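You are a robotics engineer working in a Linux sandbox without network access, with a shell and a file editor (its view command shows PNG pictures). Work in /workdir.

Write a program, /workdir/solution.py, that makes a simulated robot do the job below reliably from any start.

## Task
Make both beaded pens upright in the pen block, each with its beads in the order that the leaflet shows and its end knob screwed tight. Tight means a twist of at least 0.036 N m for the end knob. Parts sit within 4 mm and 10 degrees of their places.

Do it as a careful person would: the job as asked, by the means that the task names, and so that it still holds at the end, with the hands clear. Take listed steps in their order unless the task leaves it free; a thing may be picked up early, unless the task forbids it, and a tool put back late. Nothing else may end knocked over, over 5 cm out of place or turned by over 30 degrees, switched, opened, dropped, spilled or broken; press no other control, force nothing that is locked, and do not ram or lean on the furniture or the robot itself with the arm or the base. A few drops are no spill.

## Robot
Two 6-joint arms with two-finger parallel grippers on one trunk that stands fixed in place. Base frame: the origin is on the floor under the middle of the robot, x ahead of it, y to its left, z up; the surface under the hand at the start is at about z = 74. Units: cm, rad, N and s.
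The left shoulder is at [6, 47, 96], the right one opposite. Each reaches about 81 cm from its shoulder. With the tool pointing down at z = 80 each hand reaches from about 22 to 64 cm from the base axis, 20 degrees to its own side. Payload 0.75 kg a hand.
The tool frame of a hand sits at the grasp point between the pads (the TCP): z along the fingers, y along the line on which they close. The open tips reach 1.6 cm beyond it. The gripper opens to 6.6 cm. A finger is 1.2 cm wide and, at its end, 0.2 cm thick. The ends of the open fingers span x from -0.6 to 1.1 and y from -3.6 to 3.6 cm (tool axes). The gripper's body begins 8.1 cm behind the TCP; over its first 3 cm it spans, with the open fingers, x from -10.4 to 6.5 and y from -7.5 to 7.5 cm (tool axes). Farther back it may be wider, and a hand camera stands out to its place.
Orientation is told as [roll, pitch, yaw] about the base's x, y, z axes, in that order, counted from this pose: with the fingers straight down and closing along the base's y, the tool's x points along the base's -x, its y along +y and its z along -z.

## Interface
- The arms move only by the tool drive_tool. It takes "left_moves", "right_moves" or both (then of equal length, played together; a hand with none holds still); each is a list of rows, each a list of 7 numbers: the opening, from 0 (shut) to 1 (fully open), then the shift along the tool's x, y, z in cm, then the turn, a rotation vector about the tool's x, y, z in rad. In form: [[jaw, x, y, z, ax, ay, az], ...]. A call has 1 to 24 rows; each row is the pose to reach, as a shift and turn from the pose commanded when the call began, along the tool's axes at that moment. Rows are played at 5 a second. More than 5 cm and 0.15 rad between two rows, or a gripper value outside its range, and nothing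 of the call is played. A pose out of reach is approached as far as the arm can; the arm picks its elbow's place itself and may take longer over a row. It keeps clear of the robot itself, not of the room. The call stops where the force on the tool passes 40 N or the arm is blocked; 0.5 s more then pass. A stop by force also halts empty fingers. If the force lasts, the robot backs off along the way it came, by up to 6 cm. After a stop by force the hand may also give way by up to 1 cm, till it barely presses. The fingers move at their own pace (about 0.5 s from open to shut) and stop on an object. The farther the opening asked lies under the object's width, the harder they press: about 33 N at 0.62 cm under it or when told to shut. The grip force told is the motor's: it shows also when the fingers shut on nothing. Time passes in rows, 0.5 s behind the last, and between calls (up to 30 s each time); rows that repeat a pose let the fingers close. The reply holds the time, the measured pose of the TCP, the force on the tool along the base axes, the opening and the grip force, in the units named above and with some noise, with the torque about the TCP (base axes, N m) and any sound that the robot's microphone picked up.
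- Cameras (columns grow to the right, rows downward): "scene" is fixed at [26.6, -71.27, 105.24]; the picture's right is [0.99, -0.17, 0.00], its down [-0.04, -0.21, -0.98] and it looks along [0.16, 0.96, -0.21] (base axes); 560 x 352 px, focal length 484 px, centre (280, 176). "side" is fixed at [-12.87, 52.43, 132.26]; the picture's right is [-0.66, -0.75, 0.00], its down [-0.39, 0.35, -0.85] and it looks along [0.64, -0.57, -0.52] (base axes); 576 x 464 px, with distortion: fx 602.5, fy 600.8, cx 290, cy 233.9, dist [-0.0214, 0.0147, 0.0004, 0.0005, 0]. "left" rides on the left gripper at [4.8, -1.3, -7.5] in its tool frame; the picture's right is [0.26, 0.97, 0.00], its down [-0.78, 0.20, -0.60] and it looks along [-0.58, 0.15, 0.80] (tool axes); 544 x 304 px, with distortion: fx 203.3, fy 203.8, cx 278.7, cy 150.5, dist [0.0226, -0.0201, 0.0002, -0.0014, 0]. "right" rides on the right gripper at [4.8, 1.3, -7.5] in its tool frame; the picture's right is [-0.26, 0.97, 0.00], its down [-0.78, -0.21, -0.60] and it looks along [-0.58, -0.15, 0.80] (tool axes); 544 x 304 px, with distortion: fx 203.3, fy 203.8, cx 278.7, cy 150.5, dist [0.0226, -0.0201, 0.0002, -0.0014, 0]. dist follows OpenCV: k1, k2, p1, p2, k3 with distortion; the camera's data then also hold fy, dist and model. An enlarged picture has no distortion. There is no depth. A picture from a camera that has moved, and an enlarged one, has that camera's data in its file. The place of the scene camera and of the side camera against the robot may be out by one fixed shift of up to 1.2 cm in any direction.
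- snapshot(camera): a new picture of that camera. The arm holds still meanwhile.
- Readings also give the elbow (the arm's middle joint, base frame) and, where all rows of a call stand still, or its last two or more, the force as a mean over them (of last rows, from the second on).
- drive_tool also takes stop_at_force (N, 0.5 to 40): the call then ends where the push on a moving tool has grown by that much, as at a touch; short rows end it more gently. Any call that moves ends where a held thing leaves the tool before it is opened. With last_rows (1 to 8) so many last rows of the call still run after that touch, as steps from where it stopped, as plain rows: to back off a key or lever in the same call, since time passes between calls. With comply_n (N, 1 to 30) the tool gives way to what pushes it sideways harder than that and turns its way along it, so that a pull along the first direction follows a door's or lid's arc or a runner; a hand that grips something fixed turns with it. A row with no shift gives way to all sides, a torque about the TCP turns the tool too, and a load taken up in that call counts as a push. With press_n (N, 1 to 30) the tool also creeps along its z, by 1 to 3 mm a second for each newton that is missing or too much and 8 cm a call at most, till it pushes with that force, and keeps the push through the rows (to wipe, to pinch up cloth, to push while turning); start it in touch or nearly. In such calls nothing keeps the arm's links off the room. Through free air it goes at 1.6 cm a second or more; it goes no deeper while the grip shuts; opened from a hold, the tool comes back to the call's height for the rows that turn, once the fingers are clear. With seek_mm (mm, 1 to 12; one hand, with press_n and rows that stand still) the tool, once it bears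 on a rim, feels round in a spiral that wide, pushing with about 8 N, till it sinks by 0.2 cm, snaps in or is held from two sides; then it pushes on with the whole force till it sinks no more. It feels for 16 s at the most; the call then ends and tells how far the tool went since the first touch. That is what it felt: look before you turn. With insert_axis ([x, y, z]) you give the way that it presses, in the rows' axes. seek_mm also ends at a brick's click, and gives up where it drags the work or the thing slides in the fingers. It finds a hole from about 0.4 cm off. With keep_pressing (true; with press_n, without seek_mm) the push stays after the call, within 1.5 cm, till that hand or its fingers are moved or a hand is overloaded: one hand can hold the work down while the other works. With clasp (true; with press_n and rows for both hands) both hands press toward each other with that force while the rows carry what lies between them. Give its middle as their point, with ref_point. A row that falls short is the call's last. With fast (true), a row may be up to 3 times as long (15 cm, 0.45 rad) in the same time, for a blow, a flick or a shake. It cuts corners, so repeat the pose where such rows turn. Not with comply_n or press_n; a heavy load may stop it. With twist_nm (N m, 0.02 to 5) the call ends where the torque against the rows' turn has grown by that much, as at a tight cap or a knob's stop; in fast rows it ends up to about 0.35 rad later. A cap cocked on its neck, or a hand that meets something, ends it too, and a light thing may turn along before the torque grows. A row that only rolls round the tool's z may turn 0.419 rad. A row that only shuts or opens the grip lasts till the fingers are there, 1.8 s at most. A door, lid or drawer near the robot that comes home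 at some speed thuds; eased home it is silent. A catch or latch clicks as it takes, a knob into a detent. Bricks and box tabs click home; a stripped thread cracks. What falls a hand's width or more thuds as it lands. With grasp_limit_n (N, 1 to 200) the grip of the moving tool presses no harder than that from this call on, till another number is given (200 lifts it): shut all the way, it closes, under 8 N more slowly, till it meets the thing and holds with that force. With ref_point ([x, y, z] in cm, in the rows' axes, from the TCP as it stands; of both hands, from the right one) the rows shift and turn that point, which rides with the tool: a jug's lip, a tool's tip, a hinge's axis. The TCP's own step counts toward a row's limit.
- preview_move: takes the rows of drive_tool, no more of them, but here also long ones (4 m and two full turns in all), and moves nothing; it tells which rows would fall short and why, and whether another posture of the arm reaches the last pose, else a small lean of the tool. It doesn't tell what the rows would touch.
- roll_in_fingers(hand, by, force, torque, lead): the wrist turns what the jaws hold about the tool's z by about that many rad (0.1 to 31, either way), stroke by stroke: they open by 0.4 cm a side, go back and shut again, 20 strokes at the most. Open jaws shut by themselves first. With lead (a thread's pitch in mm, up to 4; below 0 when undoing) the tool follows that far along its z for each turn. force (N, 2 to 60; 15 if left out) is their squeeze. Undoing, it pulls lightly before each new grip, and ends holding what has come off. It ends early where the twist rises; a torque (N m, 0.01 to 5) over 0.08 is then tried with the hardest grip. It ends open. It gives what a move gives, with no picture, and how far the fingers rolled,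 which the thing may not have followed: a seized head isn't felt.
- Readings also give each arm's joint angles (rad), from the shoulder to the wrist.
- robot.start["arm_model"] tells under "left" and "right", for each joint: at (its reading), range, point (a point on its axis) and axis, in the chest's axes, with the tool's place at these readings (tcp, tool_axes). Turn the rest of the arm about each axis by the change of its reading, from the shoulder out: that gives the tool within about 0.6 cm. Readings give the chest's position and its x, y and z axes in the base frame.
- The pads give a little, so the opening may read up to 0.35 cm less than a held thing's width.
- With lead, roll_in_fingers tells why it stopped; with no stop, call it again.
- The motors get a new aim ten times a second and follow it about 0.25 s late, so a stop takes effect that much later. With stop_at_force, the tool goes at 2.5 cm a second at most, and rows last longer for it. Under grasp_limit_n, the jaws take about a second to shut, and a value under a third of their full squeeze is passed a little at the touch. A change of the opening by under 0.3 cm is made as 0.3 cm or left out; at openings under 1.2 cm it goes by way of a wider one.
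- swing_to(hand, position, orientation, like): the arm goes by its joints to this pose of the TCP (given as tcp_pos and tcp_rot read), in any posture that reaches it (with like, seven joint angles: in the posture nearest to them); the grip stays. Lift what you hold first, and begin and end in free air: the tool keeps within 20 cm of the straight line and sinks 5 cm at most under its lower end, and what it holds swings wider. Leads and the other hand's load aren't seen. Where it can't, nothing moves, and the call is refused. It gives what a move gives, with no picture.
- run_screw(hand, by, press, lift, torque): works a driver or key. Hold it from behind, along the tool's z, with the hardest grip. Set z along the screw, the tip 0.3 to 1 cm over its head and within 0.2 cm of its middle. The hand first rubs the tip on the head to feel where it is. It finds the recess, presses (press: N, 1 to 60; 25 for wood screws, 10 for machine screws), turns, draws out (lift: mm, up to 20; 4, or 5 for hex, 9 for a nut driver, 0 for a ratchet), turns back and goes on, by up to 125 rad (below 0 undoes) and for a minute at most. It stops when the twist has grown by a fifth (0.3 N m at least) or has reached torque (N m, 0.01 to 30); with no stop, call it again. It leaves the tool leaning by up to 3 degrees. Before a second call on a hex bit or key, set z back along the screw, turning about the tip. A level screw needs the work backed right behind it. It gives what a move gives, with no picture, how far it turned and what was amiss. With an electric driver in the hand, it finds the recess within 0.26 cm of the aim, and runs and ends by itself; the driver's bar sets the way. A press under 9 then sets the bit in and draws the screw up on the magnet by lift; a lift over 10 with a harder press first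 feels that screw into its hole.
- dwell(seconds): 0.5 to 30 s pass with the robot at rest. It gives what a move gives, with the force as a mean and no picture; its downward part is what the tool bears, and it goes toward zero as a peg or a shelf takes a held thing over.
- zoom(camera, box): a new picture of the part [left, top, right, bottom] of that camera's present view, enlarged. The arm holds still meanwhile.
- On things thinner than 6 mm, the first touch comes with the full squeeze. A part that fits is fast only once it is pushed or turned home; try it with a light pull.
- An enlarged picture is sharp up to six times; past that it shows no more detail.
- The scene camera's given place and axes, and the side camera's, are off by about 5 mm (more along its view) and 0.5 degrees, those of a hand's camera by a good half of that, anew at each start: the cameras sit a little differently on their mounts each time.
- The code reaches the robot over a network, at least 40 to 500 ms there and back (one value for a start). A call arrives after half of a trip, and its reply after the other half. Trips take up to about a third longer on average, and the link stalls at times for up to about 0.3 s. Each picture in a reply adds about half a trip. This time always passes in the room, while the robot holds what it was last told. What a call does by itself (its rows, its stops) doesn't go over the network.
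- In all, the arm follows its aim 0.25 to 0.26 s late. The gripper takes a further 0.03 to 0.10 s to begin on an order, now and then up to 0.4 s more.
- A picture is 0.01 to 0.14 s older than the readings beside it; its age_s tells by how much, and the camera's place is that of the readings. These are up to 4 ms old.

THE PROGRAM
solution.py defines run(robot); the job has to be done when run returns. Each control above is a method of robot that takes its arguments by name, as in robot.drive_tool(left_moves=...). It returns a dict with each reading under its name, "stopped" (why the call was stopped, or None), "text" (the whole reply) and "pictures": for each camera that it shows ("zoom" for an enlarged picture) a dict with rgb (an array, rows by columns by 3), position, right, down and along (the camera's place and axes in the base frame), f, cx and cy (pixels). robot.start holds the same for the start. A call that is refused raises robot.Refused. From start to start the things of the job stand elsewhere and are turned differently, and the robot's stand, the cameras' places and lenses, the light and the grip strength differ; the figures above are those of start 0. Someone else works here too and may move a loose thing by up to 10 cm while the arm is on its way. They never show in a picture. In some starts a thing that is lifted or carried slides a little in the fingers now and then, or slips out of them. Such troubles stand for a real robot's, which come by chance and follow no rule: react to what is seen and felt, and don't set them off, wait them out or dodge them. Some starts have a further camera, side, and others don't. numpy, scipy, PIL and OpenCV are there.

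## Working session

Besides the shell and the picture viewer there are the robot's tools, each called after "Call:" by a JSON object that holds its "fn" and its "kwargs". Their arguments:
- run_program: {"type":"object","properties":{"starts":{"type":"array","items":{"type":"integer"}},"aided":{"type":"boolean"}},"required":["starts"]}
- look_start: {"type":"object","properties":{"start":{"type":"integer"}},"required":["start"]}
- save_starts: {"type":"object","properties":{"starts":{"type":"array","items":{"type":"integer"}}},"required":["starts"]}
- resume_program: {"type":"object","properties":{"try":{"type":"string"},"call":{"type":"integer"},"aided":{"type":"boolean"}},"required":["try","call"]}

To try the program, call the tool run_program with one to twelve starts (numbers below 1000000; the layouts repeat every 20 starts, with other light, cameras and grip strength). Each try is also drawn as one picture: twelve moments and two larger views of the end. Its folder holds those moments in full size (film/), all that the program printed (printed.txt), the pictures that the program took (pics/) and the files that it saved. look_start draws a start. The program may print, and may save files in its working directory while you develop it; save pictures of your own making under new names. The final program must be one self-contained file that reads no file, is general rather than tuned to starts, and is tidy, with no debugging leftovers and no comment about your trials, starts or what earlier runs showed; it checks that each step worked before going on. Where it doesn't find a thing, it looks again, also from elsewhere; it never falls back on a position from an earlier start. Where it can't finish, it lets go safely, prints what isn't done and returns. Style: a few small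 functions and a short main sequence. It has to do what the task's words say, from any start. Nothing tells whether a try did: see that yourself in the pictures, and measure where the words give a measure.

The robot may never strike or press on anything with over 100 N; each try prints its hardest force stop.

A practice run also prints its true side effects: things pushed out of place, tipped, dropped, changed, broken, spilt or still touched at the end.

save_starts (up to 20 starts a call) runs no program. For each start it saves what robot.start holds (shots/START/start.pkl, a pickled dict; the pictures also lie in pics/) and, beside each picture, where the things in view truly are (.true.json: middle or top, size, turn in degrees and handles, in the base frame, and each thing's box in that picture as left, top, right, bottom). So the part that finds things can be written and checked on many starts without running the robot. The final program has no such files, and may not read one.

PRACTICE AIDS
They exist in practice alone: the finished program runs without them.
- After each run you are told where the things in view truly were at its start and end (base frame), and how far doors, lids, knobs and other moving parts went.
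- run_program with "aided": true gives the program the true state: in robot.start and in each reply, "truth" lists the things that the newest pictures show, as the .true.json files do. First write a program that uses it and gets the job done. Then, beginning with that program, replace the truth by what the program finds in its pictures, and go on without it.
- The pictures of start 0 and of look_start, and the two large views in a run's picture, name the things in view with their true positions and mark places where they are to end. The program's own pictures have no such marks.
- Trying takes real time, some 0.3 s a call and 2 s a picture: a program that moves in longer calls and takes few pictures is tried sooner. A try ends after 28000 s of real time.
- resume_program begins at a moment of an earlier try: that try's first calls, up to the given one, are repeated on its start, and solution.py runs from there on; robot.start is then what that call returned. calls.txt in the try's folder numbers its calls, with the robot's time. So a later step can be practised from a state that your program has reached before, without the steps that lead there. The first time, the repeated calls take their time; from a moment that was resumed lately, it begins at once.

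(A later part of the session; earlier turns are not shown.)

```bash
cd /workdir; cat dev/act.py
```

```text
# ---------------------------------------------------------------- choosing grasps

LEANS = np.arange(-4, 7) * .15
GRASPS = attitudes(HEADINGS, LEANS)[0]
FINGERTIPS = np.array([[-.2, 0, 1.7], [.85, 0, 1.7]])
STROKE = 2.7        # the last joint rolls between plus and minus this to turn a knob
PEN_LEANS = np.arange(-.55, -.1, .07)
PEN_PAD, PEN_GRIP = np.array([.3, 0, .9]), -1.8      # where a pen lies in the tool's frame; where on the pen


def pad(part):
    """Where a part is to lie in the tool's frame; a knob, on the axis about which the hand rolls."""
    return np.array([.05, 0, 1.35] if part.name == 'knob' else [.35, 0, 1.25])


def gape(part):
    return 2 * RADIUS[part.name] + .9


def above_floor(places, axes, floor):
    """Raises poses of the tool till the fingertips are off the surface below."""
    lowest = (places[:, None] + FINGERTIPS @ axes.transpose(0, 2, 1))[..., 2].min(1)
    return places + (floor + .15 - lowest).clip(0)[:, None] * UP


def grasps(room, arm, part):
    """The tool's place for each of the GRASPS on a loose part, and its cost."""
    floor = part.centre[2] - (HALF if part.axes[2, 2] > .97 else RADIUS)[part.name]
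    places = above_floor(part.centre - GRASPS @ pad(part), GRASPS, min(floor, BOARD + .1))
    closing = GRASPS[:, :, 1] @ part.axes
    cost = room.cost(arm, places, GRASPS, gape(part)) + .3 * room.cost(arm, places + 3.5 * UP, GRASPS, gape(part))
    if part.name in ('green', 'yellow'):
        cost += 1.5 * np.cos(3 * bearing(closing)) ** 2
    return places, cost + 3 * closing[:, 2] ** 2


def by_lean(cost):
    return cost.reshape(len(HEADINGS), -1).min(0)


def tilts(part, axes, bores):
    """How far from upright a part is in each of some attitudes, for each way its bore may lie in the hand."""
    rise = axes[:, 2] @ bores.T
    return np.arccos((rise if part.name == 'knob' else np.abs(rise)).clip(-1, 1))


def free_spots(bench, room):
    """Some places on the mat with nothing near, from the middle outward."""
    clear = (room.layers[..., 6] < TABLE + .1) & (cv2.erode(cv2.dilate(bench.mat, disc(.3)), disc(2)) > 0) & (XS[:, None] > bench.front + 3)
    spots = CELLS[::12, ::12][clear[::12, ::12]]
    return spots[np.argsort(norm(spots - [37, 0], axis=1))[:40:3]]


def choose(bench, part, onward, aside):
    """The best arm, place and axes to grasp a part with, and a spot to take it to first, if it needs one.

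    onward tells for each arm what each of the LEANS costs in the work that the part is fetched for.
    """
    room, room_later = bench.room([part]), bench.room([part], bench.finished_pens())
    picks = {arm: grasps(room, arm, part) for arm in bench.arms}
    options = [(1e9, None, 0, None)]
    for arm, work in onward.items() if part.axes[2, 2] > .97 and not aside else ():
        total = picks[arm][1] + np.tile(work, len(HEADINGS))
        options.append((total.min(), arm, total.argmin(), None))
    askew = tilts(part, GRASPS[:len(LEANS)], part.axes[:, 2] @ GRASPS)
    for spot in free_spots(bench, room_later) if min(o[0] for o in options) > 3.5 else ():
        there = Thing(part.name, np.append(spot, TABLE + HALF[part.name]))
        puts = {arm: by_lean(grasps(room_later, arm, there)[1]) for arm in bench.arms}
        later = 2.5 + min((puts[arm] + work).min() for arm, work in onward.items())
        for arm in bench.arms:
            total = picks[arm][1] + (puts[arm][:, None] + 5 * askew ** 2).min(0) + later
            options.append((total.min(), arm, total.argmin(), spot))
    _, arm, best, spot = min(options, key=lambda o: o[0])
    return (arm, picks[arm][0][best], GRASPS[best], spot) if arm else (None,) * 4


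def upright_poses(arm, centre):
    """The tool's places and axes, all round, that hold its thing upright at a point."""
    axes = about(2, HEADINGS) @ righting(arm.hold[1][:, 2])
    return centre - axes @ arm.hold[0], axes


def best_upright(room, arm, centres, opening):
    """The best axes in which to hold a thing upright on its way through some points."""
    cost = sum(room.cost(arm, *upright_poses(arm, centre), opening) for centre in centres)
    if not np.isfinite(cost.min()):
        raise Trouble(f'the {arm.name} arm cannot hold the {arm.held} upright at {centres[0].round(1)}')
    return upright_poses(arm, centres[0])[1][cost.argmin()]


# ---------------------------------------------------------------- looking closely

def examine(bench, arm, part):
    """Looks at a loose part from several sides till its place and its bore are clear; tells whether it is there."""
    room, views, shape = bench.room(), [], BEADS[part.name]
    while len(views) < 4:
        views.append(peek(room, bench.use(arm), part.centre, 2.2, [v.place for v in views], .5 if len(views) < 2 else .8))
        if len(views) > 1:
            centre, axes = fit_loose(views, part.name, part.centre)
            outline, ends = scores(views, shape[:1], centre, axes), scores(views, shape[1:], centre, axes)
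            if outline.max() < (.12 if part.name == 'knob' else .27) or not .3 < centre[2] - TABLE < 3:
                return False
            part.centre, part.axes = centre, axes
            if outline.min() > .55 * outline.max() and ends.max() > .25:
                return True
    return part.name != 'knob' or np.median(ends) > .2


def locate(bench, part, plan):
    """Finds a loose part, searching the table anew if it is not where it was; gives the arm that saw it."""
    for count in (0, 3, 8):
        others = [thing for thing in bench.things if thing is not part and all(thing is not arm.held for arm in bench.arms)]
        spots = bench.find_loose(bench.survey(), part.name, others)[:count] if count else [part.centre]
        for spot in spots:
            part.centre, part.axes = spot, np.eye(3) if count else part.axes
            arm = plan()[0] or bench.arms[int(spot[1] < 0)]
            if norm(spot - arm.shoulder) < 80 and examine(bench, arm, part):
                return arm
    raise Trouble(f'the {part} is not to be found')


def check_hold(arm):
    """Sees how the thing in a hand lies between the fingers; its distance from the camera counts only if it has slid."""
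    thing, shape = arm.held, arm.held.shape()
    view = arm.look(arm.carried()[0] - 3.5 * arm.carried()[1][:, 2], 5) if isinstance(thing, Pen) else arm.look(arm.carried()[0], 1.4)
    before = arm.carried(view.q)
    near, far = (fit([view], shape, *before, shift, [swing, swing, .25]) for shift, swing in ((.08, .025), (.3, .2)))
    centre, axes, score = far if far[2] > near[2] + .07 else near
    if score < .2:
        raise Trouble(f'the {thing} is not as it should be in the hand')
    ray = unit(centre - view.place)
    if score == near[2]:
        centre = centre - .75 * ray * ((centre - before[0]) @ ray)
    place, tool = arm.pose(view.q)
    arm.hold = tool.T @ (centre - place), tool.T @ axes


# ---------------------------------------------------------------- taking and putting down

def descend(arm, place, axes, heights):
    """Comes down on a place in ever shorter steps, each of which makes up for the last one's miss."""
    for height in heights:
        arm.follow([arm.reach(place + height * UP, axes)], pace=1)


def home_in(arm, point, goal, tolerance):
    """Lowers a point of the tool to a goal just below, and trims it sideways; tells whether it got there."""
    for _ in range(7):
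        place, axes = arm.pose()
        miss = goal - place - axes @ point
        if norm(miss[:2]) < tolerance and miss[2] > -.15:
            return miss[2] < .25
        arm.nudge(point, np.minimum(miss, [9, 9, 0]))
    return False


def touch_down(arm, place, axes):
    """Brings the fingertips straight down to where they are at a pose of the tool."""
    tips = place + axes @ FINGERTIPS.mean(0)
    descend(arm, place, axes, (2.2, 1.4))
    home_in(arm, FINGERTIPS.mean(0), tips + .7 * UP, .12)
    home_in(arm, FINGERTIPS.mean(0), tips + .05 * UP, .15)


def pick(bench, arm, thing, place, axes, opening, force):
    arm.opening = opening
    travel(bench.room(), bench.use(arm), arm.reach(place + 3.5 * UP, axes))
    touch_down(arm, place, axes)
    arm.grip(0, force)
    if not .6 < arm.width < opening - .3:
        raise Trouble(f'the fingers did not close on the {thing}')
    arm.take(thing)
    arm.hold[0][1] = 0
    arm.glide(arm.pose()[0] + 3.2 * UP, axes)


def put_down(bench, arm, spot):
    """Sets the bead or knob in a hand on the mat, as nearly upright as the hand can."""
    part, room = arm.held, bench.room()
    bore = arm.hold[1][:, 2]
    axes = np.vstack([GRASPS, *(about(2, HEADINGS) @ righting(sign * bore) for sign in (1, -1))])
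    askew = tilts(part, axes, bore)
    height = TABLE + .08 + np.where(askew < .15, HALF[part.name], RADIUS[part.name])
    places = np.c_[np.tile(spot, (len(axes), 1)), height] - axes @ arm.hold[0]
    places = above_floor(places, axes, TABLE + np.abs(axes[:, 2, 1]) * gape(part) / 2)
    cost = room.cost(arm, places, axes, gape(part)) + 10 * askew ** 2
    place, axes = places[cost.argmin()], axes[cost.argmin()]
    travel(room, arm, arm.reach(place + 3.5 * UP, axes))
    touch_down(arm, place, axes)
    arm.release(gape(part) + .4)
    arm.glide(place + 4 * UP, axes)
    part.axes = np.eye(3)


def fetch(bench, part, onward, aside=False):
    """Takes a part up for some work, by way of a free spot if it lies askew or out of the way; gives the arm.

    With aside, it is only taken to such a spot.
    """
    plan = lambda: choose(bench, part, onward, aside)
    for _ in range(6):
        looked = locate(bench, part, plan)
        arm, place, axes, spot = plan()
        if arm is None:
            break
        if arm is looked:
            pick(bench, arm, part, place, axes, gape(part), 15)
            if spot is not None:
                put_down(bench, arm, spot)
            if spot is None or aside:
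                return arm
    raise Trouble(f'there is no way to take the {part} upright')


def bring_forward(bench, part):
    """Moves a part that the standing pens would hide to a free spot."""
    now, later = (min(grasps(room, arm, part)[1].min() for arm in bench.arms)
                  for room in (bench.room([part]), bench.room([part], bench.finished_pens())))
    if later > now + 1.5:
        fetch(bench, part, {arm: 4 * (LEANS - .3) ** 2 for arm in bench.arms}, aside=True)


# ---------------------------------------------------------------- standing the pens in the block

def examine_pen(bench, arm, pen):
    """Looks at a pen that is not in the block; tells whether it is there."""
    views = []
    for _ in range(2):
        views.append(peek(bench.room(), bench.use(arm), pen.point(-2.5), 5.5, [v.place for v in views], .35))
    ways = [(pen.centre, pen.axes), (pen.point(-7), pen.axes @ about(0, np.pi))]
    centre, axes, score = max((fit(views, pen.shape(), *way, .45, [.05, .05, 0]) for way in ways), key=lambda f: f[2])
    if score > .5:
        pen.centre, pen.axes = centre, axes
    return score > .5


def pen_grasps(room, arm, centre, heading):
    """The tool's places and axes on a lying pen for each of the PEN_LEANS, and their costs."""
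    axes = attitude(heading, PEN_LEANS)
    places = above_floor(centre + PEN_GRIP * about(2, heading)[:, 0] - axes @ PEN_PAD, axes, centre[2] - .56 - .8 * (centre[2] > TABLE + 1.5))
    return places, axes, room.cost(arm, places, axes, 2.4) + room.cost(arm, places + 3.5 * UP, axes, 2.4)


def choose_for_pen(bench, pen):
    """The best arm, place and axes to take a lying pen with, and where and how to lay it for the other arm, if need be."""
    room, upright = bench.room([pen]), attitudes(HEADINGS, np.pi / 2 + PEN_LEANS)[0]
    picks = {arm: pen_grasps(room, arm, pen.centre, bearing(pen.axes[:, 2])) for arm in bench.arms}
    inserts = {arm: by_lean(sum(room.cost(arm, bench.block.stand(pen) + (PEN_GRIP + lift) * UP - upright @ PEN_PAD, upright, 2.4)
                                for lift in (0, 5))) for arm in bench.arms}
    options = [(picks[arm][2] + inserts[arm], arm, None) for arm in bench.arms]
    for *spot, heading in lattice(np.arange(30, 52, 3), np.arange(-12, 20, 3), HEADINGS[::2]) if min(o[0].min() for o in options) > 12 else ():
        centre = np.append(spot, TABLE + .56)
        shaft = centre + 2.5 * UP + np.outer(np.linspace(-9, 9, 13), about(2, heading)[:, 0])
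        if room.distance(shaft).min() > 2.9 and shaft[:, 0].min() > bench.front + 1:
            there = {arm: pen_grasps(room, arm, centre, heading)[2] for arm in bench.arms}
            later = 5 + min((there[arm] + inserts[arm]).min() for arm in bench.arms)
            options += [(picks[arm][2] + there[arm] + later, arm, (centre, heading)) for arm in bench.arms]
    total, arm, relay = min(options, key=lambda o: o[0].min())
    if not np.isfinite(total.min()):
        raise Trouble(f'no arm can take the {pen} to its hole')
    return arm, picks[arm][0][total.argmin()], picks[arm][1][total.argmin()], relay


def lay_down(bench, arm, centre, heading):
    """Lays the pen in a hand on the table."""
    check_hold(arm)
    lying = about(2, heading) @ about(1, np.pi / 2)
    axes = attitude(heading, -np.arcsin(abs(arm.hold[1][2, 2])))
    place = above_floor((centre + .1 * UP - axes @ arm.hold[0])[None], axes[None], TABLE)[0]
    travel(bench.room(), arm, arm.reach(place + 4 * UP, axes))
    touch_down(arm, place, axes)
    pen = arm.held
    arm.release(2.4)
    arm.glide(place + 4 * UP, axes)
    pen.centre, pen.axes = centre, lying


def find_hole(bench, arm, pen):
    """Measures a pen's hole, and finds the block anew if it has been moved."""
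    for searched in range(3):
        if searched:
            bench.move_block(*bench.find_block(bench.survey()))
        hole, views = bench.block.hole(pen), []
        for _ in range(2):
            views.append(peek(bench.room(), bench.use(arm), hole, 2.2, [v.place for v in views], .45))
        centre, axes, _ = fit(views, HOLE, hole, np.eye(3), [.6, .6, .3], 0)
        if scores(views, HOLE, centre, axes).min() > .4:
            bench.block.centre = bench.block.centre + centre - hole
            return centre
    raise Trouble(f'the hole for the {pen} is not to be found')


def insert(bench, arm, pen):
    """Stands the pen in a hand in its hole."""
    hole = find_hole(bench, arm, pen)
    check_hold(arm)
    stand = hole + (PEN_END - SUNK) * UP
    axes = best_upright(bench.room(), arm, [stand, stand + 5 * UP], 2.4)
    travel(bench.room(), arm, arm.reach(stand + 6 * UP - axes @ arm.hold[0], axes), rest=2)
    check_hold(arm)
    axes = righting(axes @ arm.hold[1][:, 2]) @ axes
    place = stand - axes @ arm.hold[0]
    descend(arm, place, axes, (4.6, 3.8, 3.2, 2.7, 2.2))
    arm.glide(place - .15 * UP, axes, pace=.4, touching=True, rest=2)
    if arm.carried()[0][2] > stand[2] + .6:
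        raise Trouble(f'the {pen} does not go into its hole')
    arm.release(3)
    pen.standing = True
    bench.move_block(bench.block.centre + (pen.point(SUNK - PEN_END) - hole) * [.5, .5, 0], bench.block.axes)
    arm.glide(arm.pose()[0] - 5 * axes[:, 2] + UP, axes, rest=2)
    check_standing(arm, pen)


def check_standing(arm, pen):
    view = arm.look(pen.point(-2.5), 3.5)
    centre, axes, score = fit([view], pen.shape(), pen.centre, pen.axes, [.2, .2, .3], [.04, .04, 0])
    if score < .3:
        pen.standing = False
        raise Trouble(f'the {pen} does not stand in its hole')


def stand_pen(bench, pen):
    for _ in range(5):
        looked = choose_for_pen(bench, pen)[0]
        if not examine_pen(bench, looked, pen):
            pen.centre, pen.axes = bench.find_pen(bench.survey(), pen.name)
            continue
        arm, place, axes, relay = choose_for_pen(bench, pen)
        pick(bench, arm, pen, place, axes, 2.6, 24)
        if not relay:
            return insert(bench, arm, pen)
        lay_down(bench, arm, *relay)
    raise Trouble(f'the {pen} is not to be found')


def level_with_block(bench):
    """Takes the height of the block's top as the measure for both arms' heights."""
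    pen = bench.pens[0]
    rise = BLOCK_TOP - find_hole(bench, bench.arms[int(bench.block.hole(pen)[1] < 0)], pen)[2]
    bench.block.centre[2] = BLOCK_TOP
    for arm in bench.arms:
        arm.errors[10] += rise


# ---------------------------------------------------------------- threading

def threading_way(pen, part):
    """Where a bead hovers over the rod, and how far down it is taken."""
    half, seat = HALF[part.name], pen.seat(len(pen.beads))
    return PEN_END + half + 2, max(seat + .15, min(seat + .8, PEN_END - half - .7))


def threading_costs(bench, room, pen, part):
    """For each arm, what it costs to thread a bead that is held at each of the LEANS."""
    places = [bench.block.stand(pen) + z * UP - GRASPS @ pad(part) for z in threading_way(pen, part)]
    return {arm: by_lean(sum(room.cost(arm, p, GRASPS, 3) for p in places)) + 4 * (LEANS - .3) ** 2 + np.where(LEANS < .1, np.inf, 0)
            for arm in bench.arms}


def hover_over_rod(room, arm, tip, axes, doubt):
    """Brings the part in a hand over the end of a rod, looking at that from two sides; gives where it is.

    doubt tells how far off the rod's height may be.
    """
    over = tip + (HALF[arm.held.name] + 2) * UP - axes @ (arm.hold[0] + [max(1 - 3 * np.arccos(-axes[2, 2] * .9999), 0), 0, 0])
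    views = [peek(room, arm, tip, 1.8, [over + axes @ arm.mount[0]], .7)]
    travel(room, arm, arm.reach(over, axes), rest=3)
    views.append(arm.look(tip - .4 * UP, 1.6))
    check_hold(arm)
    found = max((fit(views, ROD, tip + shift, np.eye(3), [.35, .35, doubt], [.02, .02, 0]) for shift in .45 * lattice([-1, 1], [-1, 1], [0])), key=lambda f: f[2])
    guess = np.append(found[0][:2], tip[2])
    found = max((fit(views, ROD, guess + z * doubt * UP, found[1], [.06, .06, doubt / 2], [.01, .01, 0]) for z in (0, -1, 1)), key=lambda f: f[2])
    if scores(views, ROD, *found[:2]).min() < .35:
        raise Trouble('the end of the rod is not to be seen')
    return found[0]


def lower_onto(arm, tip, axes, tolerance):
    """Lowers the part in a hand till its bore is just over a rod's end."""
    meeting = tip + HALF[arm.held.name] * UP
    for _ in range(3):
        descend(arm, meeting - axes @ arm.hold[0], axes, (1.7, 1.2))
        if home_in(arm, arm.hold[0], meeting + .7 * UP, .1) and home_in(arm, arm.hold[0], meeting + .35 * UP, tolerance):
            return
    raise Trouble(f'the {arm.held} does not come to rest over the rod')


def slip_over(bench, arm, pen):
    """Gets the bead in a hand onto a rod, with a light push that it must give way to; gives the rod's end and the tool's axes."""
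    stand, half = bench.block.stand(pen), HALF[arm.held.name]
    for _ in range(3):
        axes = best_upright(bench.room([pen]), arm, [stand + z * UP for z in threading_way(pen, arm.held)], 3)
        tip = hover_over_rod(bench.room(), arm, stand + (PEN_END - .02) * UP, axes, .05)
        axes = righting(axes @ arm.hold[1][:, 2]) @ axes
        lower_onto(arm, tip, axes, .05)
        arm.nudge(arm.hold[0], (tip[2] + half - .9 - arm.carried()[0][2]) * UP, touching=True, rest=3)
        if arm.carried()[0][2] < tip[2] + half - .4:
            return tip, axes
        arm.glide(arm.pose()[0] + 3 * UP, axes)
    raise Trouble(f'the {arm.held} does not go onto the rod')


def thread(bench, pen):
    bead = bench.next_part(pen)
    arm = fetch(bench, bead, threading_costs(bench, bench.room([pen]), pen, bead))
    tip, axes = slip_over(bench, arm, pen)
    stand, low = bench.block.stand(pen), threading_way(pen, bead)[1]
    on_rod = lambda z: np.append(stand[:2] + (tip - stand)[:2] * (z / PEN_END) ** 2, tip[2] - PEN_END + z)
    arm.glide(on_rod(max(low, PEN_END - HALF[bead.name] - 1.5)) - axes @ arm.hold[0], axes, pace=.4, touching=True, rest=3)
    check_through(arm, tip)
    arm.glide(on_rod(low) - axes @ arm.hold[0], axes, pace=.6, touching=True)
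    arm.release(3.4)
    arm.play([arm.aim] * 2)
    seat = np.append(bead.centre[:2], on_rod(pen.seat(len(pen.beads)))[2])
    view = arm.look(seat, 2)
    bead.centre, bead.axes, score = fit([view], bead.shape()[:1], seat, bead.axes, [.25, .25, .1], [.03, .03, .5])
    arm.glide(np.append(arm.pose()[0][:2], tip[2] + 3.5), axes, pace=1.5)
    if score < .25 or filled(view, bead) < .3:
        raise Trouble(f'the {bead} is not on its pen')
    pen.beads.append(bead.name)
    bench.used_up(bead)


def check_through(arm, tip):
    """Sees that the rod has come out of the top of the bead in a hand."""
    centre, axes = arm.carried()
    length = tip[2] - centre[2]
    view = arm.look(centre + length / 2 * axes[:, 2], 1.8)
    found = fit([view], ROD[1:], centre + length * axes[:, 2], axes, [.04, .04, .1], [.03, .03, 0])


# ---------------------------------------------------------------- the knobs

def choose_for_closing(bench, pen):
    """The arm that holds a pen, its axes for that, the arm that turns the knob, and where the pen is held meanwhile.

    The turning hand must point straight down; a pen that it cannot reach so is lifted nearer.
    """
    room, stand = bench.room([pen]), bench.block.stand(pen)
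    axes, down = attitudes(HEADINGS, [1.15, 1.25, 1.35])[0], attitude(HEADINGS[::3], 0)
    options = []
    for holder, turner in itertools.permutations(bench.arms):
        def holding(centre):
            aside = wrap(bearing(axes[:, :, 2]) - bearing(centre - holder.shoulder))
            return room.cost(holder, centre + PEN_GRIP * UP - axes @ PEN_PAD, axes, 3) + .3 * aside ** 2

        def turning(centre):
            return sum(np.sort(room.cost(turner, np.tile(centre + z * UP, (len(down), 1)), down, 2.4))[-3] for z in (9.6, 13))

        options.append((holding(stand) + turning(stand), holder, turner, None))
        lifting = holding(stand) + holding(stand + 5 * UP) + 6
        for work in lattice(np.arange(32, 50, 4), np.arange(-12, 13, 4), [stand[2] + 1.5, stand[2] + 5.5]):
            if room.distance(work + np.outer([-6, -3, 0], UP)).min() > 3.4:
                there = holding(work).reshape(len(HEADINGS), -1).min(0)
                options.append((lifting + np.tile(there, len(HEADINGS)) + turning(work) + .03 * norm(work - stand), holder, turner, work))
    total, holder, turner, work = min(options, key=lambda o: o[0].min())
    if not np.isfinite(total.min()):
        raise Trouble(f'no arm can hold the {pen}')
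    return holder, axes[total.argmin()], turner, work


def hold_pen(bench, arm, pen, axes, work):
    """Grips a standing pen by its barrel, and carries it upright to where it is to be closed."""
    views, room = [], bench.room([pen])
    for _ in range(2):
        views.append(peek(bench.room(), bench.use(arm), pen.point(-2.5), 3.5, [v.place for v in views], 1.15))
    pen.centre, pen.axes, score = fit(views, pen.shape(), pen.centre, np.eye(3), [.4, .4, .1], [.04, .04, 0])
    if score < .4:
        bench.move_block(*bench.find_block(bench.survey()))
        raise Trouble(f'the {pen} is not where it was')
    place = pen.point(PEN_GRIP) - axes @ PEN_PAD
    arm.opening = 3.2
    travel(bench.room(), arm, arm.reach(place - 4.5 * axes[:, 2] + UP, axes))
    for back in (2, .8, .3, 0):
        arm.glide(place - back * axes[:, 2] + back / 4.5 * UP, axes)
    arm.grip(0, 28)
    if not .7 < arm.width < 1.4:
        raise Trouble(f'the fingers did not close on the {pen}')
    arm.take(pen)
    arm.hold[0][1] = 0
    if work is not None:
        arm.glide(place + 5 * UP, axes, pace=.5, touching=True)
        pen.standing = False
        check_hold(arm)
        radial = attitude(bearing(work - arm.shoulder), 1.25)[:, 2]
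        places, axes = upright_poses(arm, work)
        best = (room.cost(arm, places, axes, 1.2) + .6 * norm(axes[:, :, 2] - radial, axis=1) ** 2).argmin()
        travel(room, arm, arm.reach(places[best], axes[best]), rest=3)
    check_hold(arm)
    bench.holder = arm


def screw(turner, holder):
    """Turns the knob in a hand down its thread, stroke by stroke, till the twist rises twice in a row."""
    turned, seated, grip = 0, 0, np.array([0, 0, 1.3])
    while turned < 60:
        before = turner.q[5]
        seated = seated + 1 if turner.roll(STROKE, .12 if seated else .4, twist_nm=.05) else 0
        turned += turner.q[5] - before
        if seated == 2:
            turner.grip(0, 22)
            turner.roll(turner.aim[5] + .2, .05)
            return turned
        turner.opening = 2.3
        turner.play([turner.aim] * 2)
        turner.roll(0 if seated else -STROKE)
        holder.note(turner.reply)
        centre, rod = holder.carried()
        for _ in range(4):
            place, axes = turner.pose()
            miss = centre + (8.7 - min(turned / 100, .4)) * rod[:, 2] - place - axes @ grip
            if norm(miss * [1, 1, .5]) > .1:
                turner.nudge(grip, miss)
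        turner.grip(0, 14)
        if not .9 < turner.width < 1.4:
            raise Trouble('the knob is no longer on the rod')
    raise Trouble('the knob does not get tight')


def close(bench, pen):
    knob = bench.next_part(pen)
    holder, axes, turner, work = choose_for_closing(bench, pen)
    fetch(bench, knob, {turner: np.where(LEANS == 0, 0, np.inf)})
    hold_pen(bench, holder, pen, axes, work)
    centre, rod = holder.carried()
    q = turner.reach(centre + 12 * UP, attitude(bearing(centre - turner.shoulder), 0))
    axes = turner.pose(np.append(q[:5], .2 - STROKE))[1]
    tip = hover_over_rod(bench.room(), turner, centre + PEN_END * rod[:, 2], axes, .12)
    along = unit(tip - centre - PEN_GRIP * rod[:, 2])
    place, tool = holder.pose()
    holder.hold = tool.T @ (tip - PEN_END * along - place), tool.T @ righting(along).T
    axes = righting(along).T @ axes
    lower_onto(turner, tip, axes, .03)
    turner.nudge(turner.hold[0], (tip[2] + HALF['knob'] - .6 - turner.carried()[0][2]) * UP, touching=True, rest=2)
    screw(turner, holder)
    turner.release(3)
    turner.glide(turner.pose()[0] + 4 * UP, axes=turner.pose()[1])
    pen.closed = True
    bench.used_up(knob)
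    bench.park(turner)
    let_go(bench, holder)


def let_go(bench, arm):
    """Leaves the pen in a hand standing in its hole."""
    pen, bench.holder = arm.held, None
    if not pen.standing:
        return insert(bench, arm, pen)
    arm.release(3.2)
    place, axes = arm.pose()
    arm.glide(place - 5 * axes[:, 2] + UP, axes, rest=2)
    check_standing(arm, pen)


# ---------------------------------------------------------------- the job

def recover(bench):
    """After trouble: gets the hands clear, and puts down what they still hold."""
    for arm in sorted(bench.arms, key=lambda a: a is bench.holder):
        if arm.held and (arm.width < .6 or arm.opening > 0):
            arm.held = None
        if isinstance(arm.held, Pen):
            let_go(bench, arm)
            continue
        if not arm.held:
            arm.grip(3.4)
        place, axes = arm.pose()
        on_rod = any(pen.standing and norm((place - pen.centre)[:2]) < 4 for pen in bench.pens)
        if place[2] < 95 or bench.holder:
            arm.glide(place + (max(95 - place[2], 3) if on_rod else 3) * UP, axes, touching=True)
        if arm.held:
            put_down(bench, arm, free_spots(bench, bench.room())[0])
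        bench.park(arm)


def attempt(step, bench, *things):
    for tries_left in (3, 2, 1, 0):
        try:
            return step(bench, *things)
        except Trouble as trouble:
            print(trouble)
            recover(bench)
            if not tries_left:
                raise


def build(bench):
    views = bench.survey()
    bench.take_stock(views, calibrate(bench.arms, views))
    attempt(level_with_block, bench)
    for part in bench.loose:
        attempt(bring_forward, bench, part)
    for pen in sorted(bench.pens, key=lambda p: -norm(bench.block.hole(p) - bench.arms[int(p.centre[1] < 0)].shoulder)):
        attempt(stand_pen, bench, pen)
    for pen in bench.pens * 5:
        attempt(thread, bench, pen)
    for pen in bench.pens:
        attempt(close, bench, pen)
    bench.park(*bench.arms)


def run(robot):
    bench = Bench(robot)
    try:
        build(bench)
    except (Trouble, robot.Refused) as trouble:
        print('Not done:', trouble)
```

```bash
cd /workdir; cat dev/plan.py; cat dev/log.py; cat dev/x_trace.py
```

```text
# ---------------------------------------------------------------- the things of the job

# The beads of each pen from the barrel up, as the leaflet shows them.
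LEAFLET = {'pink': ['purple', 'gold', 'white', 'green', 'red'], 'teal': ['yellow', 'blue', 'orange', 'gold', 'pink']}
BLOCK_TOP, PEN_END, COLLAR, SUNK = 77.8, 8.15, .5, 3.2


class Thing:
    """A bead or a knob, with its centre and its axes, z along the bore."""

    def __init__(self, name, centre, axes=np.eye(3)):
        self.name, self.centre, self.axes = name, centre, axes

    def __str__(self):
        return 'knob' if self.name == 'knob' else f'{self.name} bead'

    def shape(self):
        return BEADS[self.name]

    def point(self, z):
        return self.centre + z * self.axes[:, 2]

    def pieces(self):
        """The corners of its convex pieces, in its own frame."""
        return [BEADS[self.name][0][0]]

    def footprint(self, margin=0.0):
        """How high it stands at each place of the table; 0 where it is not."""
        heights = np.zeros(CELLS.shape[:2], np.float32)
        for corners in sorted((self.centre + c @ self.axes.T for c in self.pieces()), key=lambda c: c[:, 2].max()):
            cv2.fillConvexPoly(heights, cv2.convexHull(np.stack(cell(corners)[::-1], 1).astype(np.int32)), corners[:, 2].max())
        return cv2.dilate(heights, disc(margin))


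class Block(Thing):
    def pieces(self):
        return [lattice([-7, 7], [-3.3, 3.3], [-3.8, 0])]

    def hole(self, pen):
        return self.centre + (4 if pen.name == 'pink' else -4) * self.axes[:, 0]

    def stand(self, pen):
        return self.hole(pen) + (PEN_END - SUNK) * UP


class Pen(Thing):
    """A pen, with z toward the end of its rod."""

    def __init__(self, name, centre, axes=np.eye(3), beads=()):
        super().__init__(name, centre, axes)
        self.beads, self.standing, self.closed = list(beads), False, False

    def __str__(self):
        return f'{self.name} pen'

    def shape(self):
        low = SUNK - PEN_END if self.standing else -6.85
        barrel = [(lathe([(.56, a), (.56, b)], 16), self.name, weight, 0) for a, b, weight in ((low, -.1, 1), (low, low + 1, .5), (-1.1, -.1, .5))]
        return barrel + [(lathe([(.15, .6), (.15, 3)], 12), None, .3, 0)] * (not self.beads)

    def seat(self, count):
        """How far along the pen the bead of some number sits."""
        return COLLAR + 2 * sum(HALF[name] for name in LEAFLET[self.name][:count]) + HALF[LEAFLET[self.name][count]]

    def pieces(self):
        shaft = [lathe([(.6 if z < 0 else .3, z), (.6 if z < 0 else .3, z + 1.63)], 8) for z in np.linspace(-PEN_END, PEN_END, 11)[:-1]]
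        beads = [BEADS[name][0][0] + self.seat(k) * UP for k, name in enumerate(self.beads)]
        return shaft + beads + [KNOB[0][0] + 8.3 * UP] * self.closed


# ---------------------------------------------------------------- room to move

def hand_balls(opening):
    """Balls that fill a hand: x, y, z and radius in the tool's frame."""
    depth, across, side = lattice(np.arange(0, 8.6, .6), np.linspace(0, 1, 5), [-1, 1]).T
    flare = np.minimum(depth, 7.2)
    radius = .125 + .16 * flare
    low, high = -.2 - .4 * flare + radius, .85 + .36 * flare - radius
    fingers = np.stack([low + across * (high - low), side * (opening / 2 + radius), 1.58 - depth, radius - .1 * (depth < 2)], 1)
    return np.vstack([fingers, lattice([-1.5, 1.5], np.linspace(-6, 6, 7), [-9.6], [2]), lattice([4.8], [-1.3, 1.3], [-8.5], [2]),
                      lattice([-5, -8.4], [-.8, .8], [-10], [2.7]), lattice([0], [0], [-13, -16, -19, -22], [4.2])])


def arm_balls(arm, q, opening, loaded):
    """The centres of balls that fill a hand, its load and its forearm in many postures, and their radii."""
    balls = hand_balls(opening)
    if loaded and arm.held:
        balls = np.vstack([balls, [(*arm.hold[0] + arm.hold[1] @ c.mean(0), .85 * norm(c - c.mean(0), axis=1).max()) for c in arm.held.pieces()]])
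    place, axes = arm.pose(q)
    wrist = place - arm.links[2] * axes[..., 2]
    forearm = wrist[:, None] + np.linspace(.2, 1, 5)[:, None] * (arm.elbow(q) - wrist)[:, None]
    return np.hstack([place[:, None] + balls[:, :3] @ axes.transpose(0, 2, 1), forearm]), np.append(balls[:, 3], [4.5] * 5)


class Room:
    """The free space above a map of heights."""
    RINGS = np.array([0, .2, .4, .8, 1.4, 2.2, 3.2, 4.4, 6, 8])

    def __init__(self, heights):
        layers = [heights - np.float32(.2)]
        for step in np.diff(self.RINGS):
            layers.append(cv2.dilate(layers[-1], disc(step)))
        self.layers = np.dstack(layers)
        self.reaches = np.r_[0, (self.RINGS[1:] + self.RINGS[:-1]) / 2].astype(np.float32)

    def distance(self, points):
        above = points[..., 2:].astype(np.float32) - self.layers[cell(points)]
        return np.where(above[..., 0] < 0, above[..., 0], np.hypot(self.reaches, np.maximum(above, 0)).min(-1))

    def tightness(self, arm, q, opening, margin=.35, loaded=False):
        """For many postures: 0 where the arm has room to spare, 1 where it touches something."""
        points, radii = arm_balls(arm, q, opening, loaded)
        wanted = margin + np.clip(.15 * (norm(points[0] - arm.pose(q[0])[0], axis=1) - 1.5), 0, 1.6)
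        return (1 - (self.distance(points) - radii) / wanted).max(1).clip(0)

    def cost(self, arm, places, axes, opening, **options):
        """How awkward or tight it is to put the tool at many poses; endless where it cannot be done."""
        q = arm.joints_for(places, axes)
        cost, good = np.full(len(q), np.inf), np.isfinite(q[:, 0])
        if good.any():
            tight = self.tightness(arm, q[good], opening, **options)
            cost[good] = np.where(tight < 1, arm.strain(q[good]) + 5 * tight ** 2, np.inf)
        return cost


def travel(room, arm, goal, rest=1):
    """Moves an arm to some joint readings, by way of raised poses where the direct way is not clear."""
    def ways_out(q):
        place, axes = arm.pose(q)
        inward = unit((arm.shoulder - place) * [1, 1, 0])
        vias = arm.joints_for(place + lattice([0, 5, 11, 18], [0, 8]) @ [UP, inward], axes)
        return np.vstack([q, vias[1:][np.isfinite(vias[1:, 0])]])

    def legs(starts, ends):
        path = starts[:, None, None] + np.linspace(0, 1, 17)[:, None] * (ends[None] - starts[:, None])[:, :, None]
        tight = room.tightness(arm, path.reshape(-1, 6), max(arm.opening, arm.width), 2.5, True).reshape(path.shape[:3])
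        length = norm(np.diff(arm.pose(path)[0], axis=2), axis=3).sum(2) + 5 * np.abs(path[:, :, -1] - path[:, :, 0]).max(2)
        return length * (1 + 15 * (tight ** 2).mean(2)) + 1000 * (tight.max(2) - limit).clip(0) + 1e4 * (tight.max(2) > max(limit, 1))

    limit = max(.6, room.tightness(arm, np.array([arm.q, goal]), max(arm.opening, arm.width), 2.5, True).max() + .03)
    outs, ins = ways_out(arm.q), ways_out(goal)
    total = legs(outs[:1], outs).T + legs(outs, ins) + legs(ins, ins[:1]).T
    i, j = np.unravel_index(total.argmin(), total.shape)
    if not total[i, j] < 1e4:
        raise Trouble(f'the {arm.name} arm has no clear way')
    arm.follow([outs[i]] * 2 * int(i > 0) + [ins[j]] * 2 * int(j > 0) + [goal], rest=rest)


HEADINGS = np.arange(36) * np.pi / 18


def attitudes(headings, leans):
    heading, lean = lattice(headings, leans).T
    return attitude(heading, lean), lean


def alike(rays, others):
    """How little some lines of sight add to others: most if they run together, least if they cross from above."""
    return 12 * (.75 - np.arccos((rays @ others.T).clip(-1, 1))).clip(0) ** 2 + 2 * np.cos(bearing(rays)[:, None] - bearing(others)) ** 2


def peek(room, arm, point, radius, others=(), slope=.5):
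    """An enlarged picture of a point from a clear place, some way off the vertical and apart from other cameras' places."""
    axes = np.tile(attitudes(HEADINGS, np.arange(-.3, 1.3, .15))[0], (2, 1, 1))
    back = np.repeat([0, 6], len(axes) // 2) + 4.5 + 1.5 * radius
    places = point - np.einsum('nij,nj->ni', axes, np.stack([3.7 - .25 * back, np.full(len(back), -3 * arm.side), back], 1))
    rays = unit(places + axes @ arm.mount[0] - point)
    sight = room.distance(point + np.arange(2.5, 12)[:, None] * rays[:, None]).min(1)
    cost = (room.cost(arm, places, axes, max(arm.opening, arm.width), margin=2, loaded=True) + .15 * back + 4 * (np.arccos(rays[:, 2]) - slope) ** 2
            + 15 * (1.1 - sight).clip(0) + .3 * np.nan_to_num(np.abs(arm.joints_for(places, axes) - arm.q).max(1)))
    if len(others):
        cost += alike(rays, unit(np.array(others) - point)).sum(1)
    elif np.isfinite(cost).any():
        cost += .9 * (alike(rays, rays) + cost).min(1)
    if not np.isfinite(cost.min()):
        raise Trouble(f'the {arm.name} arm cannot look at {point.round(1)}')
    travel(room, arm, arm.joints_for(places[cost.argmin()], axes[cost.argmin()]), rest=3)
    return arm.look(point, radius)


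# ---------------------------------------------------------------- the bench

# x, y (toward the arm's own side), z, heading (toward the other side), lean
LOOKOUTS = [(30, 16, 104, .0, .0), (30, 22, 98, -.7, .1), (40, 22, 104, -.3, -.15), (45, 20, 93, .3, .55), (42, 14, 104, 1.3, .0),
            (42, 6, 92, .9, .5), (36, 2, 100, .1, .25), (34, -4, 94, .7, .6), (28, 0, 104, .9, .1), (27, 6, 92, -.2, .3),
            (27, 14, 90, .8, .75), (24, 14, 102, .4, -.1)]
PARK = (24, 36, 104, .3, 0)


class Bench:
    """The two arms and what stands on the table."""

    def __init__(self, robot):
        self.arms = [Arm(robot, 'left'), Arm(robot, 'right')]
        self.fixed = np.full(CELLS.shape[:2], TABLE, np.float32)
        self.things, self.pens, self.loose, self.block, self.mat = [], [], [], None, None
        self.holder = None      # the arm that holds a pen still for the other

    def room(self, without=(), more=()):
        absent = [*without, *(arm.held for arm in self.arms)]
        maps = [self.fixed] + [thing.footprint() for thing in [*self.things, *more] if thing not in absent]
        if self.holder:
            maps.append(np.zeros_like(self.fixed))
            points, radii = arm_balls(self.holder, self.holder.q[None], self.holder.width, True)
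            for point, radius in sorted(zip(points[0], radii), key=lambda b: b[0][2] + b[1]):
                cv2.circle(maps[-1], [int(i) for i in cell(point)[::-1]], int(radius / CELL), point[2] + radius, -1)
        return Room(np.maximum.reduce(maps))

    def next_part(self, pen):
        name = (LEAFLET[pen.name] + ['knob'])[len(pen.beads)]
        return next(part for part in self.loose if part.name == name)

    def used_up(self, part):
        self.things.remove(part)
        self.loose.remove(part)

    def finished_pens(self):
        return [Pen(pen.name, self.block.stand(pen), beads=LEAFLET[pen.name]) for pen in self.pens]

    def move_block(self, centre, axes):
        self.block.centre, self.block.axes = centre, axes @ about(2, np.pi * (axes[:, 0] @ self.block.axes[:, 0] < 0))
        for pen in self.pens:
            if pen.standing:
                pen.centre, pen.axes = self.block.stand(pen), np.eye(3)

    def lookout(self, arm, x, y, z, heading, lean):
        return arm.joints_for(np.array([x, arm.side * y, z], float), attitude(-arm.side * heading, lean))

    def park(self, *arms):
        for arm in arms:
            if np.abs(arm.q - self.lookout(arm, *PARK)).max() > .1:
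                travel(self.room(), arm, self.lookout(arm, *PARK))

    def use(self, arm):
        """Gets the other arm out of the way, unless it holds a pen for this one."""
        self.park(*(other for other in self.arms if other not in (arm, self.holder)))
        return arm

    def survey(self):
        """Pictures of the table from all the lookouts that are clear."""
        views, room = [], self.room()
        for arm in self.arms:
            for x, y, z, heading, lean in LOOKOUTS:
                for q in (self.lookout(arm, x, y, z + lift, heading, lean) for lift in (0, 8)):
                    if np.isfinite(q[0]) and room.tightness(arm, q[None], arm.opening, 2.5)[0] < .3:
                        travel(room, self.use(arm), q, rest=3)
                        views.append(arm.look())
                        break
        return views

    def find_block(self, views):
        score, centre, axes = find_oblong(coloured(views, 'white', BLOCK_TOP - .1), 14, 6.6, (-4, 4))
        if score < .3:
            raise Trouble('the pen block is not to be seen')
        return np.append(centre, BLOCK_TOP), axes @ about(2, np.pi * (axes[1, 0] < 0))

    def find_pen(self, views, name):
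        """A pen that lies on its rest or on the table, taken to point away from the robot."""
        score, barrel, axes, z = max(((*find_oblong(coloured(views, name, z), 6.7, 1.0), z) for z in (TABLE + 2.2, TABLE + .6)), key=lambda f: f[0])
        if score < .4:
            raise Trouble(f'the {name} pen is not to be seen')
        axes = axes @ about(2, np.pi * (axes[0, 0] < 0)) @ about(1, -np.pi / 2)
        return np.append(barrel, z) + 3.5 * axes[:, 2], axes

    def find_loose(self, views, name, apart_from):
        taken = np.maximum.reduce([thing.footprint(.3 if thing is self.block else .7) for thing in apart_from])
        return find_spots(views, name, (taken == 0) & (XS[:, None] > self.front) & (self.fixed < TABLE + 3), self.mat)

    def take_stock(self, views, points):
        """Finds the things of the job, and maps all else."""
        ground = mosaic(views, TABLE)
        tint = np.log(ground[..., ::2] + 10) - np.log(ground[..., 1:2] + 10)
        middle = (slice(*np.searchsorted(XS, [32, 60])), slice(*np.searchsorted(YS, [-10, 20])))
        self.mat = (np.abs(tint - np.median(tint[middle], (0, 1))).max(2) < .06).astype(np.float32)
        self.front = XS[np.argmax(self.mat[:, middle[1]].mean(1) > .6)]
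        self.block = Block('block', *self.find_block(views))
        self.pens = [Pen(name, *self.find_pen(views, name)) for name in LEAFLET]
        self.things = [self.block, *self.pens]
        self.fixed = slopes(points[points[:, 2] > TABLE + 4.5])
        for name in 'purple green red blue pink orange yellow gold gold white knob knob'.split():
            spots = self.find_loose(views, name, self.things)
            self.loose.append(Thing(name, spots[0] if spots else np.array([XS[0], 0, TABLE])))
            self.things.append(self.loose[-1])
        self.map_rest(views, ground)

    def map_rest(self, views, ground):
        """Adds to the fixed heights the bead board with its pegs, and whatever else stands up from the table."""
        wood = coloured(views, 'wood', BOARD)
        _, centre, axes = find_oblong(wood, 25, 10.4)
        local = np.abs((CELLS - centre) @ axes[:2, :2])
        pegs = np.min([norm(local - (along, 2.6), axis=2) for along in (0, 5, 10)], 0) < .25
        near = np.maximum.reduce([thing.footprint(4 if thing in self.pens else 2) for thing in self.things]) > 0
        hull = np.where(near | (local < (14, 6.7)).all(2) | (XS[:, None] < self.front + 1.5), TABLE, carve(views, ground))
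        low = np.where((local < (12.5, 5.2)).all(2) | (cv2.erode(wood, disc(.4)) > .6) & (XS[:, None] > self.front), BOARD + .9 * pegs, TABLE)
        self.fixed = np.maximum.reduce([self.fixed, hull, low]).astype(np.float32)

# ======== development harness (not part of the final program)
import pickle, time, traceback
np.set_printoptions(precision=2,suppress=True,linewidth=200)
class Rec:
    def __init__(s,r,n=0): s.r,s.n,s.start,s.Refused,s.t=r,n,r.start,r.Refused,0
    def __getattr__(s,k):
        f=getattr(s.r,k)
        def g(**kw):
            s.n+=1;r=f(**kw);s.t=r.get('time',s.t)
            for key in r:
                if ('sound' in key or 'heard' in key) and r[key]: P('SOUND',r[key])
            if r.get('stopped'): P('STOP',r['stopped'])
            if 'truth' in r and 'pictures' in r and r['pictures']: TRUTH[:]=r['truth']
            return r
        return g
TRUTH=[];ROBOT=[None];OUT=open('log.txt','w');SHOWN=[];KEEP=[]
def P(*a): print(f'{ROBOT[0].n:4d}',*a,file=OUT,flush=True)
class Pk(pickle.Pickler):
    def persistent_id(s,o):
        if isinstance(o,Rec): return 'robot'
        if isinstance(o,type) and globals().get(o.__name__) is o and o.__module__==__name__: return 'class '+o.__name__
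def save(name,state):
    with open(f'ck_{name}.pkl','wb') as f: Pk(f,2).dump((ROBOT[0].n,state))
def load(robot,path):
    class U(pickle.Unpickler):
        def persistent_load(s,k): return robot if k=='robot' else globals()[k[6:]]
    robot.n,state=U(open(path,'rb')).load();return state
def dump(v): return dict(arm=v.arm.name,q=v.q,jpg=cv2.imencode('.jpg',v.rgb,[1,97])[1],matrix=v.matrix,dist=v.dist,place=v.place,axes=v.axes,f=v.f,width=v.width)
def draw(v,part,c,R):
    im=v.rgb.copy()
    for corners,colour,w,face in part:
        if face and face*R[:,2]@unit(v.place-c)<.15: continue
        for x in outlines(v.project(c+corners@R.T).astype(np.float32)[None])[0][0]: cv2.circle(im,tuple(np.clip(x*16,-1e6,1e6).astype(int).tolist()),20,(0,0,255),-1,cv2.LINE_AA,4)
    return im
LAST=[];RECENT=[]
def hook(name,after=None,before=None):
    owner=Arm if hasattr(Arm,name) else Bench if hasattr(Bench,name) else None
    f=getattr(owner,name) if owner else globals()[name]
    def g(*a,**k):
        if before: before(*a,**k)
        r=None
        try:
            r=f(*a,**k);return r
        finally:
            if after: after(r,*a,**k)
    setattr(owner,name,g) if owner else globals().__setitem__(name,g)
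def note_fit(r,views,part,c,R,*a):
    if r: LAST.append((views,part,r,c,R))
def shown(label,pose=None,part=None):
    if not LAST: return ''
    views=LAST[-1][0];views,p,(c,R,s),c0,R0=max([l for l in LAST if l[0] is views or l[0][0] is views[0] and len(l[0])==len(views)],key=lambda l:l[2][2]);LAST.clear()
    if pose is not None: c,R=pose[:2]
    p=part or p;S=scores(views,p,c,R);k=len(SHOWN);KEEP.append((k,label,[dump(v) for v in views],c0,R0,c,R))
    for v,x in zip(views,S):
        im=cv2.resize(draw(v,p,c,R),(326,182),interpolation=cv2.INTER_AREA);cv2.putText(im,f'{len(SHOWN)} {label} {x:.2f}',(3,14),0,.45,(255,0,0),1,cv2.LINE_AA);SHOWN.append(im)
    return f'#{k} {label} {c} moved {c-c0} tilt {np.degrees(np.arccos(np.clip(R[2,2],-1,1))):.0f} sc {S}'
def flush():
    pickle.dump(KEEP,open('keep.pkl','wb'))
    for k in range(0,len(SHOWN),30):
        T=SHOWN[k:k+30]
        while len(T)%5: T.append(T[0]*0)
        cv2.imwrite(f'sheet{k//30}.jpg',np.vstack([np.hstack(T[i:i+5]) for i in range(0,len(T),5)])[...,::-1])
def info(a):
    r=a.reply;n=a.name;p,R=a.pose();return f"{n[0]} {p} lean {np.arccos(np.clip(-R[2,2],-1,1)):.2f} w {a.width} F {np.array(r[n+'_ft_force'])}"
def loose(r,views,name,c):
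    s=shown(name,r,BEADS[name]);P(' ',s,'body',scores(views,BEADS[name][:1],*r))
HOLD=[None]
def held(r,arm):
    P(' ',shown('held').split(' [')[0],'hold',arm.hold[0],'was',HOLD[0][0],'turned %.1f'%np.degrees(np.arccos(min(1,arm.hold[1][:,2]@HOLD[0][1][:,2]))),'sc',SHOWNSC(),'w',arm.width)
def SHOWNSC():
    k,l,V,c0,R0,c,R=KEEP[-1];return LASTSC[0]
LASTSC=[0]
hook('fit',lambda r,*a:(note_fit(r,*a),r and LASTSC.__setitem__(0,round(max(l[2][2] for l in LAST[-2:]),2))))
hook('fit_loose',loose);hook('check_hold',held,lambda arm:(HOLD.__setitem__(0,arm.hold),LAST and P(' ',shown('fit'))))
for _n in ('examine_pen','find_hole','check_standing','hover_over_rod','check_through'): hook(_n,lambda r,*a,_n=_n:P(' ',shown(_n)))
hook('grip',lambda r,a,o,*f:o==0 and P('  grip',info(a)))
hook('release',None,lambda a,o:P('  release',a.held,a.carried()[0],info(a)))
hook('lower_onto',lambda r,a,tip,*x:(TIP.__setitem__(0,tip+HALF[a.held.name]*UP),P('  lowered',(a.carried()[0]-TIP[0])*10,'mm in',ROBOT[0].n-N0[0])),lambda *a:N0.__setitem__(0,ROBOT[0].n))
TIP=[0];N0=[0]
hook('nudge',lambda r,a,*x,**k:k.get('touching') and P('  pushed',(a.carried()[0]-TIP[0])*10,'mm'))
hook('filled',lambda r,v,t:P(' ',shown('seat'),'filled %.2f'%r))
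hook('pick',lambda r,b,a,t,place,*x:P('  picked',t,a.hold and a.hold[0]))
hook('roll',lambda r,a,*x,**k:'twist_nm' in k and P('  roll',r,'q5 %.2f'%a.q[5],a.pose()[0],BENCH[0].holder and BENCH[0].holder.carried()[0],'w',a.width))
hook('choose_for_closing',lambda r,*a:r and P('  holder',r[0].name,r[3]))
hook('survey',lambda r,*a:P('survey',r and len(r)))
hook('recover',None,lambda *a:P('RECOVER',traceback.format_exc().strip().split('\n')[-1]))
BENCH=[None];STEP=[0];SKIP=[0];UNTIL=[999]
_attempt=attempt
def attempt(step,bench,*things):
    STEP[0]+=1
    if STEP[0]>UNTIL[0]: raise Trouble('until')
    if STEP[0]<SKIP[0]: return
    if step is not bring_forward:
        P(f'== {STEP[0]} t={ROBOT[0].t:.0f}',step.__name__,*things);save(str(STEP[0]),bench)
    try: return _attempt(step,bench,*things)
    finally:
        if LAST: P(' ',shown('end'))
_run=run;RESUME=None
def run(robot):
    global calibrate
    robot=ROBOT[0]=Rec(robot);made=Bench.__init__
    def init(self,r):
        if RESUME:
            self.__dict__=load(robot,RESUME).__dict__;SKIP[0]=int(RESUME.split('_')[-1][:-4]);STEP[0]=12-len(self.loose)
            self.survey=lambda:(self.__dict__.pop('survey'),[])[1];self.take_stock=lambda *a:self.__dict__.pop('take_stock')
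        else: made(self,r)
        BENCH[0]=self
    if RESUME: calibrate=lambda *a:0
    Bench.__init__=init
    try: _run(robot)
    except Exception:
        P(traceback.format_exc());print(traceback.format_exc()[-600:])
    finally:
        P('END t=%.0f'%robot.t);flush()

# ---- extra tracing
def outside(label,point,other):
    for cam in ('scene','side'):
        pic=START.get('pictures',{}).get(cam)
        if pic is None: continue
        A=camera_axes(pic);l=(point-pic['position'])@A;p=np.array([pic['cx'],pic['cy']])+pic['f']*l[:2]/l[2];H,W=pic['rgb'].shape[:2];h=H/12;w=W/12
        if not(w<p[0]<W-w and h<p[1]<H-h): continue
        z=ROBOT[0].r.zoom(camera=cam,box=[int(p[0]-w),int(p[1]-h),int(p[0]+w),int(p[1]+h)])['pictures']['zoom'];ROBOT[0].n+=1
        A=camera_axes(z);l=(np.array([point,other])-z['position'])@A;p=np.array([z['cx'],z['cy']])+z['f']*l[:,:2]/l[:,2:];s=z['f']/l[0,2]
        M=np.array([[100/s,0,200-p[0,0]*100/s],[0,100/s,200-p[0,1]*100/s]]);im=cv2.warpAffine(z['rgb'],M,(400,400),flags=cv2.INTER_CUBIC);im=(255*(im/255.)**.7).astype(np.uint8)
        cv2.putText(im,f'{ROBOT[0].n} {label} {cam} est dx {(p[1,0]-p[0,0])*100/s:.0f}px look {np.degrees(bearing(A[:,2])):.0f}',(3,14),0,.5,(255,0,0),1,cv2.LINE_AA)
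        cv2.imwrite(f'out_{ROBOT[0].n}.jpg',im[...,::-1])
GOAL=[None]
hook('lower_onto',lambda r,a,tip,*x:OUTSIDE and outside('low',tip,a.carried()[0]),lambda a,tip,*x:GOAL.__setitem__(0,tip+HALF[a.held.name]*UP))
hook('nudge',lambda r,a,*x,**k:OUTSIDE and k.get('touching') and outside('push',GOAL[0]-HALF[a.held.name]*UP,a.carried()[0]))
hook('release',None,lambda a,o:GOAL.__setitem__(0,None))
Q0=[0]
hook('follow',lambda r,a,path,**k:a.held and GOAL[0] is not None and len(path)==1 and P('    at',(a.carried()[0]-GOAL[0])@about(2,a.q[0])*10,'want z %.1f'%((a.carried(path[-1])[0]-GOAL[0])[2]*10),'ask',((path[-1]-Q0[0])*1000)[:5].round(),'got',((a.q-Q0[0])*1000)[:5].round(),'sag',(a.sag*1000)[:5].round()),lambda a,*x,**k:Q0.__setitem__(0,a.q))
OUTSIDE=False
```

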